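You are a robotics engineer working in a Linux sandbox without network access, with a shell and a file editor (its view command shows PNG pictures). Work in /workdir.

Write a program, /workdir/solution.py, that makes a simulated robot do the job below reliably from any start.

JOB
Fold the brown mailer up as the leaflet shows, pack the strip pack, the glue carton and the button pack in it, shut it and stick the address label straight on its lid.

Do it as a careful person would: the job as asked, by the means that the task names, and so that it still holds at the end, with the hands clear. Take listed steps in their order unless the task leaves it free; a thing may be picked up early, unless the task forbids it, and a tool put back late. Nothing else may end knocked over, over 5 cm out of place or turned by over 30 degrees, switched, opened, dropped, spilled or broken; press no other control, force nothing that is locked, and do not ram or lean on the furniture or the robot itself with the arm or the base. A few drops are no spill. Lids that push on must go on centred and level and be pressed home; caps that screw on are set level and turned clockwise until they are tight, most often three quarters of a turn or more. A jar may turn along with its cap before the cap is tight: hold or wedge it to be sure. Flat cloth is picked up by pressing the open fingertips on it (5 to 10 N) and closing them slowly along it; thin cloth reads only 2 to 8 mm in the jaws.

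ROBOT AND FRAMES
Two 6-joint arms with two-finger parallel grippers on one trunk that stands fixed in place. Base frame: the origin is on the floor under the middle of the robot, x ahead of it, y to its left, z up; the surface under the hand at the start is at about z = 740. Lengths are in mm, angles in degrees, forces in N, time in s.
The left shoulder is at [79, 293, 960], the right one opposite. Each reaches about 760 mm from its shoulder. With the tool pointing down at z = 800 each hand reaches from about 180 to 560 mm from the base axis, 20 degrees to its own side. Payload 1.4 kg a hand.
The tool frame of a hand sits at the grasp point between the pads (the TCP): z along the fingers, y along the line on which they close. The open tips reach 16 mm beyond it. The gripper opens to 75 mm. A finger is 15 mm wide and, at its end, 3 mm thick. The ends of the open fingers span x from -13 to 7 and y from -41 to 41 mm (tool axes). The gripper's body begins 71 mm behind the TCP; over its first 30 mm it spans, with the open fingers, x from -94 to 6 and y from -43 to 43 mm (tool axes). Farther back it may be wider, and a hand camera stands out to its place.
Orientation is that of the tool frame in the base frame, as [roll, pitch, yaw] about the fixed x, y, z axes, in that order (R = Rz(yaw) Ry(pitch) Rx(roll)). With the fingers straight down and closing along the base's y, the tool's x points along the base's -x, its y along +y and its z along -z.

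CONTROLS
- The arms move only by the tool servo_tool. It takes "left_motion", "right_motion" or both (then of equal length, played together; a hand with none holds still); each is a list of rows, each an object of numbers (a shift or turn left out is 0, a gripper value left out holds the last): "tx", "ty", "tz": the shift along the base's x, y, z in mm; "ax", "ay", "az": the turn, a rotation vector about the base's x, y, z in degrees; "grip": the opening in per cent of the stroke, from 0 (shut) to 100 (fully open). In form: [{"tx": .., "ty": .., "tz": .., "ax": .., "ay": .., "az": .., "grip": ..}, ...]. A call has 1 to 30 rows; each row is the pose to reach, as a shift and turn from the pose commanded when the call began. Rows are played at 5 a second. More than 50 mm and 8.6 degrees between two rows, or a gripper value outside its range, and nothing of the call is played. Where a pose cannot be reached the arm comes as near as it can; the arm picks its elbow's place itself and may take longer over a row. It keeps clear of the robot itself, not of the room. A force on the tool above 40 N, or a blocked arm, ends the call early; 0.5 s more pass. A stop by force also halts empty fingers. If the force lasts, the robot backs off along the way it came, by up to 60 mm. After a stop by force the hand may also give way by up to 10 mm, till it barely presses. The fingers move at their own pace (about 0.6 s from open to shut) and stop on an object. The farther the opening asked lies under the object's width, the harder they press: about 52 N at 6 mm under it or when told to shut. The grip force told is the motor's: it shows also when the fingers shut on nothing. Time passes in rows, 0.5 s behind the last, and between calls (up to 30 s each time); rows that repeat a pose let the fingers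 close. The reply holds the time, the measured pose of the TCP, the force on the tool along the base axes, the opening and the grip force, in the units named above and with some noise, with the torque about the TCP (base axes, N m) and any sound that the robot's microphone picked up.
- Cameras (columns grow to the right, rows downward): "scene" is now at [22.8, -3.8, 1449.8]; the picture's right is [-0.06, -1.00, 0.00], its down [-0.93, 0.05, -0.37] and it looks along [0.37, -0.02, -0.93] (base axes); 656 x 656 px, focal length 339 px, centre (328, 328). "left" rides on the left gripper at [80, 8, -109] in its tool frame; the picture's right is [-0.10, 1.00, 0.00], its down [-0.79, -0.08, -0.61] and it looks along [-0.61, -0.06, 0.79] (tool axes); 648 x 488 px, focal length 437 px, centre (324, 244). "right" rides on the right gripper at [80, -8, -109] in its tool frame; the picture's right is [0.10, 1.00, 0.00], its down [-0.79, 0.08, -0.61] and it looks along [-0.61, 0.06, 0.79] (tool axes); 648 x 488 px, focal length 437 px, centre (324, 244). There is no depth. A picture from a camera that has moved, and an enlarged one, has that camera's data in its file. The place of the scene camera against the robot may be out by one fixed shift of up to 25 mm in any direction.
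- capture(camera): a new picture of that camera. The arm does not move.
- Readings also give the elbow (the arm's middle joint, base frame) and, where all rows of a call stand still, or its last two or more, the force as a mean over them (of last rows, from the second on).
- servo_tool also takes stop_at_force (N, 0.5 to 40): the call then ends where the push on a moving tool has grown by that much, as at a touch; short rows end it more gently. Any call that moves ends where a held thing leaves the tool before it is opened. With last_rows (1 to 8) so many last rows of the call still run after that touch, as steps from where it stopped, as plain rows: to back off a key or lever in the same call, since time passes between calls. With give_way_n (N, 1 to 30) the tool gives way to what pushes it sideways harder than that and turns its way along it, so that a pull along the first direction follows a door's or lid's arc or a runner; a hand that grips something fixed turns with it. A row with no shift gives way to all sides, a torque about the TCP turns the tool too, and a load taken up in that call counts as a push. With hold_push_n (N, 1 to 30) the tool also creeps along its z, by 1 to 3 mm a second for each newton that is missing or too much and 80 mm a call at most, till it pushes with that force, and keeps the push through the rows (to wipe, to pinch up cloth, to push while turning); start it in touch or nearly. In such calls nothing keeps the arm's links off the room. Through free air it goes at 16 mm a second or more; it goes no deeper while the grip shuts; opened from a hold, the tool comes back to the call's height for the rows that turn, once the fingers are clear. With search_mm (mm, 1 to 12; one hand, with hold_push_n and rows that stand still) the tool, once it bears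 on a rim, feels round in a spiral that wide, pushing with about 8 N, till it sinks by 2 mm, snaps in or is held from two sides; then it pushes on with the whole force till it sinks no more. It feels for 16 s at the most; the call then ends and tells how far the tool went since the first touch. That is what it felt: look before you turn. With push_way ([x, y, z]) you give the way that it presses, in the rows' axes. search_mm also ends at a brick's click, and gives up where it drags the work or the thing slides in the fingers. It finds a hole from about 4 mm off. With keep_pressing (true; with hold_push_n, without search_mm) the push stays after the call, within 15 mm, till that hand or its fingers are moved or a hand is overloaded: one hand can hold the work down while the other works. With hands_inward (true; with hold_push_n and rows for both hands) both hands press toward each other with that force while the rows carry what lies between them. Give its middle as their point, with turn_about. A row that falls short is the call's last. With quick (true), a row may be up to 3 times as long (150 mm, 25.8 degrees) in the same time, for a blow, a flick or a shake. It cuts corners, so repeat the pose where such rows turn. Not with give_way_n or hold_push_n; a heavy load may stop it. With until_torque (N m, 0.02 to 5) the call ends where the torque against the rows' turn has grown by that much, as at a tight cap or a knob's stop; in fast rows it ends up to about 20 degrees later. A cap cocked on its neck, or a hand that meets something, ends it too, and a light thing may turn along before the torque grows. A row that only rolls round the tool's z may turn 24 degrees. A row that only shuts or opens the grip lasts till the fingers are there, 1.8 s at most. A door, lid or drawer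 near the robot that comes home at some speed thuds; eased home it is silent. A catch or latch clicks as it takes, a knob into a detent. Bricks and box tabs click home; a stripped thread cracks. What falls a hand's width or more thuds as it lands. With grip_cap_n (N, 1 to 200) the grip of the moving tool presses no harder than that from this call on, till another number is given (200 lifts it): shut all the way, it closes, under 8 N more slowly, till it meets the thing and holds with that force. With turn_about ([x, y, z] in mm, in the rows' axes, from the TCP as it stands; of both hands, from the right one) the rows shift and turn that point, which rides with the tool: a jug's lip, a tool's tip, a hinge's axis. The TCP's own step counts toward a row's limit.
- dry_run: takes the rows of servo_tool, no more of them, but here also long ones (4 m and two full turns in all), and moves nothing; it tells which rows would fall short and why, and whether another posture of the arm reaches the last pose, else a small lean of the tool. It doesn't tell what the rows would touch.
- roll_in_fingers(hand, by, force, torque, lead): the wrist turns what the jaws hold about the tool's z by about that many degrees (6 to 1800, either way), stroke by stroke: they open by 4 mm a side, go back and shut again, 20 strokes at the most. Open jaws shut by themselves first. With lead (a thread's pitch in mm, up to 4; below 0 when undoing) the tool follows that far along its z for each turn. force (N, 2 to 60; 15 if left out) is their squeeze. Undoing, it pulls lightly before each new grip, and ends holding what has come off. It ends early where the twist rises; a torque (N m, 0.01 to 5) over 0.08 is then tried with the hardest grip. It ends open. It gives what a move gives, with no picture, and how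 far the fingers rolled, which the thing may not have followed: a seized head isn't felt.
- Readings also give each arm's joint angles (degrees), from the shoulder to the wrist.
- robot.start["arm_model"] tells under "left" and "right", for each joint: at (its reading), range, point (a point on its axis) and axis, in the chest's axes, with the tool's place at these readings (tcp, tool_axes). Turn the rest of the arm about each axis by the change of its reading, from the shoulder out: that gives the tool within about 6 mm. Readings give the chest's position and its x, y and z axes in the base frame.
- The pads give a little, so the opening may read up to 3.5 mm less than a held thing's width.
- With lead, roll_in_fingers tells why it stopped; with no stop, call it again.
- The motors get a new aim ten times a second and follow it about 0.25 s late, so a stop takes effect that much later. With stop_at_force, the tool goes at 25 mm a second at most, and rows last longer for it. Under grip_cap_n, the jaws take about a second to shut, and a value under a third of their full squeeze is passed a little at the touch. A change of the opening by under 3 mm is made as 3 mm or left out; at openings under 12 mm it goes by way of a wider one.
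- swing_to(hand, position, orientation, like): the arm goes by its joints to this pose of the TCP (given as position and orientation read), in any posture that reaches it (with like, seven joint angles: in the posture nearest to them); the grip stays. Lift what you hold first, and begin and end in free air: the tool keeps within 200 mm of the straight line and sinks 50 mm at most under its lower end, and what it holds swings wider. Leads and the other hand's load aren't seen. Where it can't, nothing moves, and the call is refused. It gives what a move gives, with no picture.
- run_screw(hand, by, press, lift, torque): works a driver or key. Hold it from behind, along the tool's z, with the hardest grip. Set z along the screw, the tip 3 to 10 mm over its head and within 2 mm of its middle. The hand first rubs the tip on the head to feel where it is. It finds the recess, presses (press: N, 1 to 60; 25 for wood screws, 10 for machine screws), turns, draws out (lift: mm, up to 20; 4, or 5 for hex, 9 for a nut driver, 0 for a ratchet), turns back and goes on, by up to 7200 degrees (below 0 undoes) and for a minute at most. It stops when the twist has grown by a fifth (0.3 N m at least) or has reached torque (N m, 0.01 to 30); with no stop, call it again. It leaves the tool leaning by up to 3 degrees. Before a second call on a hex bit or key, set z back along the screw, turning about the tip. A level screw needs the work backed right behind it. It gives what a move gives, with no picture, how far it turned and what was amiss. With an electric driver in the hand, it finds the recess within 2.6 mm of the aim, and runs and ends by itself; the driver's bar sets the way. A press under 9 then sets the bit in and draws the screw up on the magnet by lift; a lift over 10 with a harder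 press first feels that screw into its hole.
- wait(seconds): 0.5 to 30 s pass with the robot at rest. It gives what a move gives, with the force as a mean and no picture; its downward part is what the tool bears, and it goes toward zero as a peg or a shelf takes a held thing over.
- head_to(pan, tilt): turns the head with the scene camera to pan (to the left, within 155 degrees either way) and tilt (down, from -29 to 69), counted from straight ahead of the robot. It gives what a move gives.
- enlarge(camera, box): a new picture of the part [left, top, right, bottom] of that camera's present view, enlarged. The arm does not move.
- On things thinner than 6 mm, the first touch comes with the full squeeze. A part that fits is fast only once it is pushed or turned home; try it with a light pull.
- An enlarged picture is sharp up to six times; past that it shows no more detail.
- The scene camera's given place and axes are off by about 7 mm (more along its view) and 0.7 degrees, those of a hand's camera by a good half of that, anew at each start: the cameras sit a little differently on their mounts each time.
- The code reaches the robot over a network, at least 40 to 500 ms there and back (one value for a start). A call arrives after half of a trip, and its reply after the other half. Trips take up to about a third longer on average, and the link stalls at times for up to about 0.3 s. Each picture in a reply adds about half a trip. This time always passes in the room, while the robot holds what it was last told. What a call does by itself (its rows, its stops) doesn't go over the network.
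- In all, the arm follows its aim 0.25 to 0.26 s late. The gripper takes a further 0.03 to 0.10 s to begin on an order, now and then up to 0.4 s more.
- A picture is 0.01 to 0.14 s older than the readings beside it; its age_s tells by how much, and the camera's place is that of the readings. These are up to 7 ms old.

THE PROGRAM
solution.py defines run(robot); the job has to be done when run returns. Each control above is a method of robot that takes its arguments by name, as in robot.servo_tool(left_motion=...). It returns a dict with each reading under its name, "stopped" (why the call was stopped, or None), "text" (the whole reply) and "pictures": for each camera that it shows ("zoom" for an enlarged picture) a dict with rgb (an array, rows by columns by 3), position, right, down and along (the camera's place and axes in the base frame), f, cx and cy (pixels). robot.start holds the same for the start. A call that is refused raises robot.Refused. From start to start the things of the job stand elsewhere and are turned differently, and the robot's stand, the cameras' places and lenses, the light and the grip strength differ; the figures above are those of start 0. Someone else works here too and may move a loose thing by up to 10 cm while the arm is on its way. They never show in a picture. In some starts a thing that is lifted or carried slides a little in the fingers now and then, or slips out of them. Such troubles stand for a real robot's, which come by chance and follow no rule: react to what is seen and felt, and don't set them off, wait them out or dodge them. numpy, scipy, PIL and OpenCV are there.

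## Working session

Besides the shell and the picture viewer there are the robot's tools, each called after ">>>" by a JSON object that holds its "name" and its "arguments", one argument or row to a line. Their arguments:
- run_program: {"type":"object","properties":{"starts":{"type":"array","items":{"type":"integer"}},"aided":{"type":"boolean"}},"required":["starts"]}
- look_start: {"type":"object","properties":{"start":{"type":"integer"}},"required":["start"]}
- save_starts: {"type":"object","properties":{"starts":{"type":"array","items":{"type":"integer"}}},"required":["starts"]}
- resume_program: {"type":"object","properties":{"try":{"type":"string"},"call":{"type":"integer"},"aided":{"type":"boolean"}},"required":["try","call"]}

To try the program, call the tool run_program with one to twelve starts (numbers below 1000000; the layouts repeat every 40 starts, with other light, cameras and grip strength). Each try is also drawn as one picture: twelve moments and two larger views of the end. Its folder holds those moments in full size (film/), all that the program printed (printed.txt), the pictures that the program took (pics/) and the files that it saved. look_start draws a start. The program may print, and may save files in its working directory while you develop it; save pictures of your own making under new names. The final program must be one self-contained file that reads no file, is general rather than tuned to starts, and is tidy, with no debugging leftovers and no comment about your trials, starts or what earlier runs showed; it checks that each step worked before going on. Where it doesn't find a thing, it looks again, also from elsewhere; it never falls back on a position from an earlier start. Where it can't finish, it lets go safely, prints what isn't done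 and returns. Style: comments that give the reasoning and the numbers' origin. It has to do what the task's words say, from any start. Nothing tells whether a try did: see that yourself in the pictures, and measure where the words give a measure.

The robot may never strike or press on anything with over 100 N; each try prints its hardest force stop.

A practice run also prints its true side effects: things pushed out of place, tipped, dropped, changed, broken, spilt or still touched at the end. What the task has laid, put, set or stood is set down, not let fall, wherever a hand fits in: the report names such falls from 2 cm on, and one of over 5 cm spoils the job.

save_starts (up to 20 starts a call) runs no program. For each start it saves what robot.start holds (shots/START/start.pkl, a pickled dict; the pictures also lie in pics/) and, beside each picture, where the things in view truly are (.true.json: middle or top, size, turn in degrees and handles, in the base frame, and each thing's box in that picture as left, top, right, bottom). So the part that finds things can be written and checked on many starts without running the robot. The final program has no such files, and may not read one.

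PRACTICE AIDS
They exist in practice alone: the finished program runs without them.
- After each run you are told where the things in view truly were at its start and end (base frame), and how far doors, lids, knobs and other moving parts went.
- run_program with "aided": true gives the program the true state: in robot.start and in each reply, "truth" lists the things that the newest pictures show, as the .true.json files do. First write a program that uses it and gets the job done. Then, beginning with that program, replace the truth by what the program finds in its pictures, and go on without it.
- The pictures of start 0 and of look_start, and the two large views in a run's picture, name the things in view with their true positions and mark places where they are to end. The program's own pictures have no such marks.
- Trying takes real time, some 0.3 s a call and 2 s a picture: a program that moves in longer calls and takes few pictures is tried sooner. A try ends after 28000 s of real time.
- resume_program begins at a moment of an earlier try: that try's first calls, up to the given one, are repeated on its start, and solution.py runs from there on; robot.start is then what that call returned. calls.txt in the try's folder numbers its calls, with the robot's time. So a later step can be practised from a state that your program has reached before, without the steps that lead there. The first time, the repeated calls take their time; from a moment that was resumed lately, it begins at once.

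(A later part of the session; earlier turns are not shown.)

```bash
cd /workdir && ls && wc -l src/*.py
```

```text
an1.py
an3.py
an4.py
an5.py
an6.py
cal.py
dev
dry.py
ed.py
film.py
fit0.py
fit1.py
fit2.py
geo.py
holdopt.py
lay.py
lk.py
mk.sh
mont.py
off.py
over.py
packs.pkl
pics
pipe.py
plan.py
rect.py
rp.py
runs
scan.py
shots
side.py
smoke.py
smoke2.py
solution.py
src
start0
t1.py
t2.py
t3.py
t4.py
t5.py
t6.py
t7.py
tb.py
tl.py
tools_list.py
v
world.py
worlds.pkl
  164 src/a_geom.py
  154 src/b_arm.py
  223 src/c_rig.py
  289 src/d_see.py
  424 src/e_fold.py
  228 src/h_plan.py
   61 src/k_job.py
  107 src/x_dev.py
 1650 total
```

```bash
cd /workdir && cat src/a_geom.py src/b_arm.py src/c_rig.py
```

```text
import re
from functools import partial
from itertools import product
import time

import cv2
import numpy as np
from scipy.ndimage import binary_dilation, binary_fill_holes, distance_transform_edt, label as label_patches
from scipy.optimize import least_squares
from scipy.spatial.transform import Rotation

inv, norm = np.linalg.inv, np.linalg.norm
SIDES = LEFT, RIGHT = 1, -1     # a hand is named by the sign of y on its side
TABLE = 740.0


class Failed(Exception):
    """A step did not work; the text says which."""


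# ---------------------------------------------------------------- geometry (mm, degrees)

def turn(vector):
    return Rotation.from_rotvec(np.asarray(vector, float), degrees=True).as_matrix()


def turn_vector(matrix):
    return Rotation.from_matrix(matrix).as_rotvec(degrees=True)


def frame(origin=(0, 0, 0), axes=np.eye(3)):
    pose = np.eye(4)
    pose[:3, :3], pose[:3, 3] = axes, origin
    return pose


def flat(x, y, yaw, z=TABLE):
    return frame((x, y, z), turn((0, 0, yaw)))


def yaw_of(pose):
    return np.degrees(np.arctan2(pose[1, 0], pose[0, 0]))


def carry(pose, points):
    return np.asarray(points, float) @ pose[:3, :3].T + pose[:3, 3]


def unit(vector):
    return np.asarray(vector, float) / norm(vector)


def cos(angle):
    return np.cos(np.radians(angle))


def sin(angle):
    return np.sin(np.radians(angle))


def span(start, end, step):
    return np.linspace(start, end, int(np.ceil(abs(end - start) / step)) + 1)


def blend(a, b, share):
    """The pose that lies this share of the way from a to b."""
    twist = turn_vector(b[:3, :3] @ a[:3, :3].T)
    return frame(a[:3, 3] + share * (b[:3, 3] - a[:3, 3]), turn(share * twist) @ a[:3, :3])


def rows_needed(a, b, step, twist):
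    far = norm(b[:3, 3] - a[:3, 3]) / step
    return int(np.ceil(max(far, norm(turn_vector(b[:3, :3] @ a[:3, :3].T)) / twist, 0.1)))


CELL = 4.0      # mm between the points of a view from above
GRID = np.stack(np.meshgrid(np.arange(100, 1000, CELL), np.arange(-760, 760, CELL), indexing='ij'), 2)


def at_height(points, z):
    return np.concatenate([points, np.full((*np.shape(points)[:-1], 1), z)], -1)


def nudged(pose, change):
    return pose @ frame(change[:3], turn(change[3:]))


def on_map(values, points):
    cells = np.clip(np.round((points[..., :2] - GRID[0, 0]) / CELL), 0, np.array(values.shape) - 1)
    return values[tuple(np.moveaxis(cells.astype(int), -1, 0))]


# ---------------------------------------------------------------- the mailer
# Its frame: origin on the table under the middle of the floor panel, u (x) toward the lid,
# v (y) to the left. The outlines are those of the flat blank, measured in the pictures.

CARD = 2.8
FLOOR_U, FLOOR_V = 66.5, 108.3


def both_halves(half):
    half = np.array(half, float)
    return np.vstack([half, (half * [1, -1])[::-1]])


def rectangle(length, width):
    return both_halves([(-length / 2, width / 2), (length / 2, width / 2)])


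def blank():
    """name: (parent, a point of the crease, its axis, outline). Paired panels are (name, side)."""
    panels = {
        'floor': (None, None, None, both_halves([(-66.5, 108.3), (66.5, 108.3)])),
        'front': ('floor', (-66.5, 0), (0, 1), both_halves([(-139, 105), (-66.5, 105)])),
        'back': ('floor', (66.5, 0), (0, -1), both_halves([(66.5, 105), (139.6, 105)])),
        'lid': ('back', (139.6, 0), (0, -1), both_halves([(139.6, 97.6), (269.1, 97.6)])),
        'tuck': ('lid', (269.1, 0), (0, -1),
                 both_halves([(269.1, 93), (315, 93), (326, 90), (334, 82), (336.5, 71)]))}
    ear = np.array([(69.5, 105), (137.5, 105), (134.5, 142), (121.5, 166), (73, 166), (69.5, 163)])
    wing = [(142, 97.6), (263, 97.6), (240, 161.5), (195, 161.5), (172, 145), (157, 131),
            (148, 119), (143.5, 108)]
    for s in (LEFT, RIGHT):
        for name, parent, crease, outline in (
                ('front ear', 'front', 105, ear * [-1, 1]), ('back ear', 'back', 105, ear),
                ('wing', 'lid', 97.6, wing),
                ('outer', 'floor', 108.3, [(-68, 108.3), (68, 108.3), (68, 181.3), (-68, 181.3)]),
                ('top', ('outer', s), 181.3, [(-64, 181.3), (64, 181.3), (64, 188.2), (-64, 188.2)]),
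                ('inner', ('top', s), 188.2, [(-64, 188.2), (64, 188.2), (61.3, 258), (-61.3, 258)])):
            panels[name, s] = (parent, (0, s * crease), (s, 0), np.array(outline, float) * [1, s])
    return panels


PANELS = blank()


def crease(name, angle):
    """The motion that folds a panel of the flat blank by this angle."""
    _, point, axis, _ = PANELS[name]
    pivot, fold = np.array([*point, CARD / 2]), turn(np.array([*axis, 0]) * angle)
    return frame(pivot - fold @ pivot, fold)


def panel_frames(pose, angles):
    # With its back crease bent a little the blank may rest on its lid, the floor tilted up.
    frames = {'floor': pose @ crease('back', -angles.get('tilt', 0))}
    for name, (parent, *_) in PANELS.items():
        if parent:
            frames[name] = frames[parent] @ crease(name, angles.get(name, 0))
    return frames


def outward(outline):
    """Unit normals of a convex outline's edges, pointing out."""
    along = np.roll(outline, -1, 0) - outline
    normals = along[:, ::-1] * [1, -1] / norm(along, axis=1)[:, None]
    return normals * np.sign(np.sum(normals * (outline - outline.mean(0)), 1))[:, None]


def slab_distance(pose, outline, thickness, points):
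    """From points to a convex outline that is thickened along its frame's z (never too large)."""
    local, normals = carry(inv(pose), points), outward(outline)
    beside = (local[..., :2] @ normals.T - np.sum(normals * outline, 1)).max(-1)
    above = np.abs(local[..., 2] - thickness / 2) - thickness / 2
    return np.hypot(np.maximum(beside, 0), np.maximum(above, 0))


# ---------------------------------------------------------------- one arm

JOINTS = [0, 1, 3, 4, 5, 6]     # the third of the seven readings is no joint
TIP = 16.0                      # the fingertips lie this far beyond the TCP
# Friction makes each joint trail its command by this much (measured in free moves).
LAG = np.array([0.35, 1.3, 0.95, 1.15, 1.1, 0.85])
# N m per radian with which the joints pull toward their command.
STIFFNESS = np.array([80, 80, 80, 10, 10, 10.0])


def hand_balls(gap):
    """Balls (x, y, z, radius) in the tool frame that cover the gripper and its camera."""
    balls = [(x, y, -63, 14) for x in (-82, -57, -31, -6) for y in (-32, -11, 11, 32)]
    balls += [(-44, 0, -95, 32), (-44, 0, -125, 32), (-80, 0, -90, 20), (-44, 0, -166, 40),
              (80, 0, -115, 20), (45, 0, -115, 9), (15, 0, -115, 9)]
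    # A finger is a wedge: straight on the camera's side, sloping at 45 degrees on the other.
    for z, back, thick, count in ((14, -4, 2.5, 2), (6, -12, 4, 2), (-4, -22, 7, 3),
                                  (-14, -33, 12, 3), (-26, -48, 17, 3), (-41, -85, 24, 4)):
        balls += [(x, side * (gap + thick) / 2, z, thick / 2) for side in (1, -1)
                  for x in np.linspace(back + thick / 2, 7 - thick / 2, count)]
    return np.array(balls, float)


class Arm:
    """Kinematics of one arm, for many postures at once, as it is read and as it truly stands."""

    def __init__(self, side, start):
        self.name = 'left' if side == LEFT else 'right'
        model, chest = start['arm_model'][self.name], np.array(start['chest position'])
        self.zero = np.array(model['at'])[JOINTS]
        self.limits = np.array(model['range'])[JOINTS].T
        self.points = np.array(model['point'])[JOINTS] + chest
        self.axes = np.array([unit(model['axis'][j]) for j in JOINTS])
        self.home = frame(model['tcp'] + chest, turn(turn_vector(np.array(model['tool_axes']).T)))
        # Rows: joint offsets, sag per N m of weight, shift and turn of the foot and of the camera.
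        self.error = np.zeros((4, 6))
        self.gap = start[self.name + '_finger_gap']
        self.resync(start)

    def joints(self, reading):
        return np.array(reading[self.name + '_joint angles'])[JOINTS]

    def resync(self, reading):
        """Take the command to be where the arm stands."""
        self.aim = self.ordered = self.joints(reading)
        self.drag = np.zeros(6)
        self.command = self.nominal(self.aim)[0][0]

    def nominal(self, q):
        """Tool poses, joint points and joint axes by the robot's own model."""
        q = np.atleast_2d(q)
        spin, shift = np.tile(np.eye(3), (len(q), 1, 1)), np.zeros((len(q), 3))
        points, axes = [], []
        for point, axis, angle in zip(self.points, self.axes, (q - self.zero).T):
            points.append(spin @ point + shift)
            axes.append(spin @ axis)
            skew = np.cross(np.eye(3), axis)
            spin = spin @ (np.eye(3) + sin(angle)[:, None, None] * skew
                           + (1 - cos(angle))[:, None, None] * (skew @ skew))
            shift = points[-1] - spin @ point
        poses = np.tile(np.eye(4), (len(q), 1, 1))
        poses[:, :3, :3], poses[:, :3, 3] = spin, shift
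        return poses @ self.home, np.stack(points, 1), np.stack(axes, 1)

    def true(self, q, error=None):
        """The same with the calibrated errors."""
        offset, sag, foot = (self.error if error is None else error)[:3]
        poses, points, axes = self.nominal(q)
        # Rough masses (kg) of the links beyond each joint: only the load's shape matters.
        centres = [points[:, 1:3].mean(1), points[:, 2:4].mean(1), points[:, 4], points[:, 5],
                   (poses @ [-35, 0, -100, 1])[:, :3]]
        weight = np.zeros((len(poses), 6))
        for last, (mass, centre) in enumerate(zip((1.2, 0.9, 0.45, 0.4, 0.75), centres), 2):
            lever = np.cross(axes[:, :last], centre[:, None] - points[:, :last])
            weight[:, :last] -= 9.81e-3 * mass * lever[..., 2]
        poses, points, axes = self.nominal(q + offset + sag * weight)
        base = frame(self.points[0] + foot[:3], turn(foot[3:])) @ frame(-self.points[0])
        return base @ poses, carry(base, points), axes @ base[:3, :3].T

    def camera(self, q, given, error=None):
        """The true pose of the hand's camera, from the one that comes with its picture."""
        error = self.error if error is None else error
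        return nudged(np.squeeze(self.true(q, error)[0] @ inv(self.nominal(q)[0])) @ given, error[3])

    def solve(self, goals):
        """Joint readings at which the tool truly has these poses, and by how much it misses."""
        goals = np.array(goals)
        out = goals[:, :2, 3] - self.points[0, :2]
        q = np.tile([0, 35, 90, 50, 90, 0.0], (len(goals), 1))
        q[:, 0] = -np.degrees(np.arctan2(out[:, 1], out[:, 0]))
        short, busy = np.full(len(q), np.inf), np.arange(len(q))
        for _ in range(30):
            poses, points, axes = self.true(q[busy])
            twist = turn_vector(goals[busy, :3, :3] @ poses[:, :3, :3].transpose(0, 2, 1))
            # A degree of twist counts like 3 mm.
            miss = np.hstack([goals[busy, :3, 3] - poses[:, :3, 3], 3 * twist])
            slope = np.concatenate([np.radians(np.cross(axes, poses[:, None, :3, 3] - points)),
                                    3 * axes], 2)
            step = np.linalg.solve(slope @ slope.transpose(0, 2, 1) + 0.02 * np.eye(6),
                                   slope @ miss[..., None])[..., 0]
            step /= np.maximum(1, np.abs(step).max(1, keepdims=True) / 30)
            moved = np.clip(q[busy] + step, self.limits[0] + 3, self.limits[1] - 3) - q[busy]
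            q[busy], short[busy] = q[busy] + moved, norm(miss, axis=1)
            busy = busy[np.abs(moved).max(1) > 0.05]
            if not len(busy):
                break
        return q, short

    def balls(self, q, gap, as_read=False):
        """Centres (postures, balls, 3) and radii of balls round hand, wrist and both long links."""
        poses, points, axes = self.nominal(q) if as_read else self.true(q)
        hand = hand_balls(gap)
        motor = points[:, 4] - 27 * axes[:, 4]
        links = [points[:, j] + share * (points[:, j - 1] - points[:, j])
                 for j in (3, 2) for share in (0, 0.2, 0.4, 0.6, 0.8)]
        centres = hand[:, :3] @ poses[:, :3, :3].transpose(0, 2, 1) + poses[:, None, :3, 3]
        centres = np.concatenate([centres, np.stack([points[:, 4], motor, *links], 1)], 1)
        return centres, np.r_[hand[:, 3], 38, 40, [45] * len(links)]

    def levers(self, q):
        """Metres that the fingertips move for a radian of each joint, and the joints' axes."""
        poses, points, axes = self.nominal(q)
        return np.cross(axes, (poses @ [0, 0, TIP, 1])[:, None, :3] - points) / 1000, axes

    def give(self, way):
        """Millimetres by which a newton along this direction holds the fingertips back."""
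        return 1000 * np.sum((self.levers(self.aim)[0] @ way) ** 2 / STIFFNESS)

    def wind(self, q, force):
        """How far the joints' commands must lie beyond q for the fingertips to push with force."""
        levers, axes = self.levers(q)
        wind = np.degrees(np.sum(levers * np.reshape(force, (-1, 1, 3)), 2) / STIFFNESS)
        # A tool that stands some 25 degrees off its command counts as blocked.
        return wind / np.maximum(1, norm(wind[:, None] @ axes, axis=2) / 21)

    def order(self, q, force):
        """The pose to command so that the joints come to q and the fingertips push with force."""
        # A joint that has moved 0.1 degrees one way is sliding that way against its friction.
        self.drag = np.clip(self.drag + (q - self.aim) / 0.1, -1, 1)
        self.aim = q
        self.ordered = np.clip(q + LAG * self.drag + self.wind(q, force)[0],
                               self.limits[0] + 0.3, self.limits[1] - 0.3)
        return self.nominal(self.ordered)[0][0]

    def row(self, pose, gap):
        """The row of servo_tool that commands this pose."""
        change = np.r_[pose[:3, 3] - self.command[:3, 3],
                       turn_vector(pose[:3, :3] @ self.command[:3, :3].T)]
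        row = dict(zip(('tx', 'ty', 'tz', 'ax', 'ay', 'az'), change.tolist()))
        if gap is not None:
            row['grip'] = float(np.clip(gap / 0.75, 0, 100))
        return row


# ---------------------------------------------------------------- moving both arms

TO_ROBOT, OUTWARD = (-1, 0, 0), (0, 1, 0)


def lean(sideways, forward=0):
    """Direction of a left hand's fingers that lean inward and away from the robot."""
    return np.array([sin(forward) * cos(sideways), -sin(sideways), -cos(forward) * cos(sideways)])


def tool(point, fingers, camera, offset=(2, 0, TIP)):
    """Tool pose with its point `offset` at `point`, given where fingers and camera side face."""
    z = unit(fingers)
    y = unit(np.cross(z, camera))
    axes = np.c_[np.cross(y, z), y, z]
    return frame(point - axes @ offset, axes)


def mirrored(side, pose):
    """Poses are written for the left hand; this gives the same for either."""
    flip = np.diag([1, side, 1, 1])
    return flip @ pose @ flip


def raised(pose, height):
    return frame((0, 0, height)) @ pose


def backed(pose, distance):
    return pose @ frame((0, 0, -distance))


def between(ours, theirs):
    """The clearance between two arms' balls; the small ones at the fingertips are left out."""
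    (a, ra), (b, rb) = ((centres[:, radii > 8], radii[radii > 8]) for centres, radii in (ours, theirs))
    squares = np.sum(a * a, 2)[..., None] + np.sum(b * b, 2)[:, None] - 2 * a @ b.transpose(0, 2, 1)
    return ((np.sqrt(np.abs(squares)) - rb).min(2) - ra).min(1)


def from_plate(centres, radii):
    """The plate that carries the arms reaches to x = 160, at z = 840 to 862."""
    apart = np.hypot(np.maximum(centres[..., 0] - 160, 0), np.maximum(np.abs(centres[..., 2] - 851) - 11, 0))
    return (apart - radii)[:, :-5].min(1)


def from_mailer(centres, radii, angles):
    return np.min([(slab_distance(pose, PANELS[name][3], CARD, centres) - radii).min(1)
                   for name, pose in panel_frames(np.eye(4), angles).items()], 0)


class Rig:
    """The two arms, what is known to stand round them, and the ways to move them."""

    clicks = 0      # heard so far
    holder = None   # (side, force) of a hand that presses the mailer on the table

    def __init__(self, robot):
        self.robot, self.reading = robot, robot.start
        self.arms = {side: Arm(side, robot.start) for side in (LEFT, RIGHT)}
        self.box = None         # the mailer's pose
        self.angles = {}        # and the angles of its creases
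        self.obstacles = {}     # name: (map of the distance from it, height of its top)
        self.scene_error = np.eye(4)

    def pose(self, side):
        """Where the tool is meant to stand."""
        return self.arms[side].true(self.arms[side].aim)[0][0]

    def actual(self, side):
        arm = self.arms[side]
        return arm.true(arm.joints(self.reading))[0][0]

    def gap(self, side):
        return self.reading[self.arms[side].name + '_finger_gap']

    def expect(self, condition, trouble):
        if not condition:
            raise Failed(trouble)

    def play(self, sides, postures, gap=None, force=(0, 0, 0)):
        """Take one arm, or a pair, through these postures; gap and force may change by row."""
        if np.isscalar(sides):
            sides, postures = [sides], [postures]
        count = len(postures[0])
        forces = np.broadcast_to(force, (len(sides), count, 3))
        goals = [{side: (self.arms[side].order(q[k], push[k]), width)
                  for side, q, push in zip(sides, postures, forces)}
                 for k, width in enumerate(np.broadcast_to(gap, count))]
        if self.holder and self.holder[0] in sides:
            self.holder = None
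        if self.holder:
            # The table's friction alone does not hold the card: the holder pushes back as well.
            side, down = self.holder
            for goal, push in zip(goals, forces[0]):
                goal[side] = (self.arms[side].order(self.arms[side].aim, (*-0.7 * push[:2], -down)), None)
        while goals:
            goals = self.send(goals)

    def send(self, goals, **options):
        """One call of servo_tool toward these goals, {side: (pose, gap)}; returns those left."""
        rows, reached, last = [], [], {side: self.arms[side].command for side in goals[0]}
        for k, goal in enumerate(goals[:30]):
            # servo_tool allows 30 rows of 50 mm and 8.6 degrees.
            parts = max(rows_needed(last[side], goal[side][0], 49, 8.4) for side in goal)
            rows += [{side: (blend(last[side], pose, (n + 1) / parts), gap)
                      for side, (pose, gap) in goal.items()} for n in range(parts)]
            reached += [k] * (parts - 1) + [k + 1]
            last = {side: pose for side, (pose, _) in goal.items()}
        del rows[30:]
        self.reading = self.robot.servo_tool(**{
            self.arms[side].name + '_motion': [self.arms[side].row(*row[side]) for row in rows]
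            for side in last}, **options)
        self.clicks += self.reading['text'].count('click')
        for side, (pose, gap) in rows[-1].items():
            self.arms[side].command = pose
            self.arms[side].gap = self.arms[side].gap if gap is None else gap
        why = self.reading['stopped'] or ''
        # Card that slides between the jaws counts as a lost load. That ends the call and takes
        # the push off both hands, so both are sent on to where they were meant to be.
        slipped = re.search(r'row (\d+).*left the tool', why)
        if slipped:
            holding = {side: (arm.command, None) for side, arm in self.arms.items()}
            for arm in self.arms.values():
                arm.command = arm.nominal(arm.joints(self.reading))[0][0]
            done = min(reached[min(int(slipped[1]), len(rows)) - 1], len(goals) - 1)
            return [{**holding, **goal} for goal in goals[done:]]
        if why or 'short by' in self.reading['text']:
            for side in self.arms if why else last:
                self.arms[side].resync(self.reading)
            self.holder = None
            raise Failed('an arm was stopped on its way')
        return goals[reached[len(rows) - 1]:]

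    def follow(self, side, poses, gap=None, force=(0, 0, 0)):
        postures, miss = self.arms[side].solve(poses)
        if miss.max() > 2:
            raise Failed(f'the {self.arms[side].name} arm cannot reach its work')
        self.play(side, postures, gap, force)

    def line(self, side, goal, step=15, gap=None, force=(0, 0, 0)):
        """Straight to the goal, step mm a row."""
        start = self.pose(side)
        count = rows_needed(start, goal, step, 6)
        self.follow(side, [blend(start, goal, (k + 1) / count) for k in range(count)], gap, force)

    def stay(self, side, gap=None, force=(0, 0, 0), rows=2):
        self.play(side, [self.arms[side].aim] * rows, gap, force)

    def settle(self, side):
        """The joints' friction varies: go on by what the tool still misses."""
        miss = (self.pose(side) - self.actual(side))[:3, 3]
        if norm(miss) > 4:
            self.line(side, frame(miss) @ self.pose(side), 6)

    def bear_down(self, side, force):
        self.stay(side, force=(0, 0, -force))
        self.holder = side, force

    def squeeze(self, side, force, rows=4):
        """Shut the jaws with no more than this force, which also caps all later grips."""
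        arm = self.arms[side]
        goals = [{side: (arm.command, 0)}] * rows
        while goals:
            goals = self.send(goals, grip_cap_n=force)

    def keep_clear(self, name, cells, top):
        self.obstacles[name] = (CELL * distance_transform_edt(~cells), top)

    def room(self, side, postures, gap):
        """The clearance of an arm in these postures from each thing round it."""
        balls, other = self.arms[side].balls(postures, gap), self.arms[-side]
        gaps = {'arm': between(balls, other.balls(other.aim, other.gap)), **self.surroundings(*balls),
                'table': (balls[0][..., 2] - balls[1]).min(1) - TABLE}
        if self.box is not None:
            gaps['mailer'] = from_mailer(carry(inv(self.box), balls[0]), balls[1], self.angles)
        return gaps

    def surroundings(self, centres, radii):
        gaps = {'plate': from_plate(centres, radii)}
        for name, (distances, top) in self.obstacles.items():
            gaps[name] = (np.hypot(on_map(distances, centres), np.maximum(centres[..., 2] - top, 0))
                          - radii).min(1)
        return gaps

    def parked(self, side):
        """Beside the mailer and high enough to pass over feeder, packs and side walls."""
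        return mirrored(side, tool((330, 390, TABLE + 190), (sin(20), 0, -cos(20)), (-1, 0, 0)))

    def travel(self, side, goal, gap):
        """Through free air to the goal, by the route that keeps best clear of everything."""
        arm, best = self.arms[side], (-np.inf, None)
        start, width = self.pose(side), max(gap, arm.gap)
        ways = [(0, 0, 0), (0, 0, 50), (0, 0, 110), (-50, 0, 80), (0, side * 70, 60),
                (-60, side * 110, 110)]
        poses = [frame(way) @ end for end in (start, goal) for way in ways]
        stops, miss = arm.solve(poses + [self.parked(side)])
        if miss[len(ways)] > 2:
            raise Failed(f'the {arm.name} arm cannot reach its work')
        stops[0] = arm.aim
        routes = [[0, k, *via, k + len(ways), len(ways)] for via in ([], [-1]) for k in range(len(ways))]
        for route in routes:
            path = [arm.aim]
            for q in stops[route[1:]]:
                path += list(np.linspace(path[-1], q, int(np.ceil(np.abs(q - path[-1]).max() / 5)) + 1)[1:])
            clear = np.min(list(self.room(side, path, width).values()), 0)
            # The arm cuts corners, so 30 mm are asked for, but less near the route's ends.
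            tips = arm.true(path)[0][:, :3, 3]
            wanted = np.minimum(30, np.minimum(clear[0] + norm(tips - tips[0], axis=1) / 4,
                                               clear[-1] + norm(tips - tips[-1], axis=1) / 4))
            score = (clear - wanted).min() - len(path) / 10
            if score > best[0]:
                best = (score, path, clear)
            if (clear - wanted).min() > -1:
                break
        if best[2].min() < min(0, best[2][0], best[2][-1]) - 1:
            raise Failed(f'the {arm.name} arm has no free way')
        self.play(side, best[1], gap)

    def park(self, *sides):
        for side in sides:
            self.travel(side, self.parked(side), self.arms[side].gap)
```

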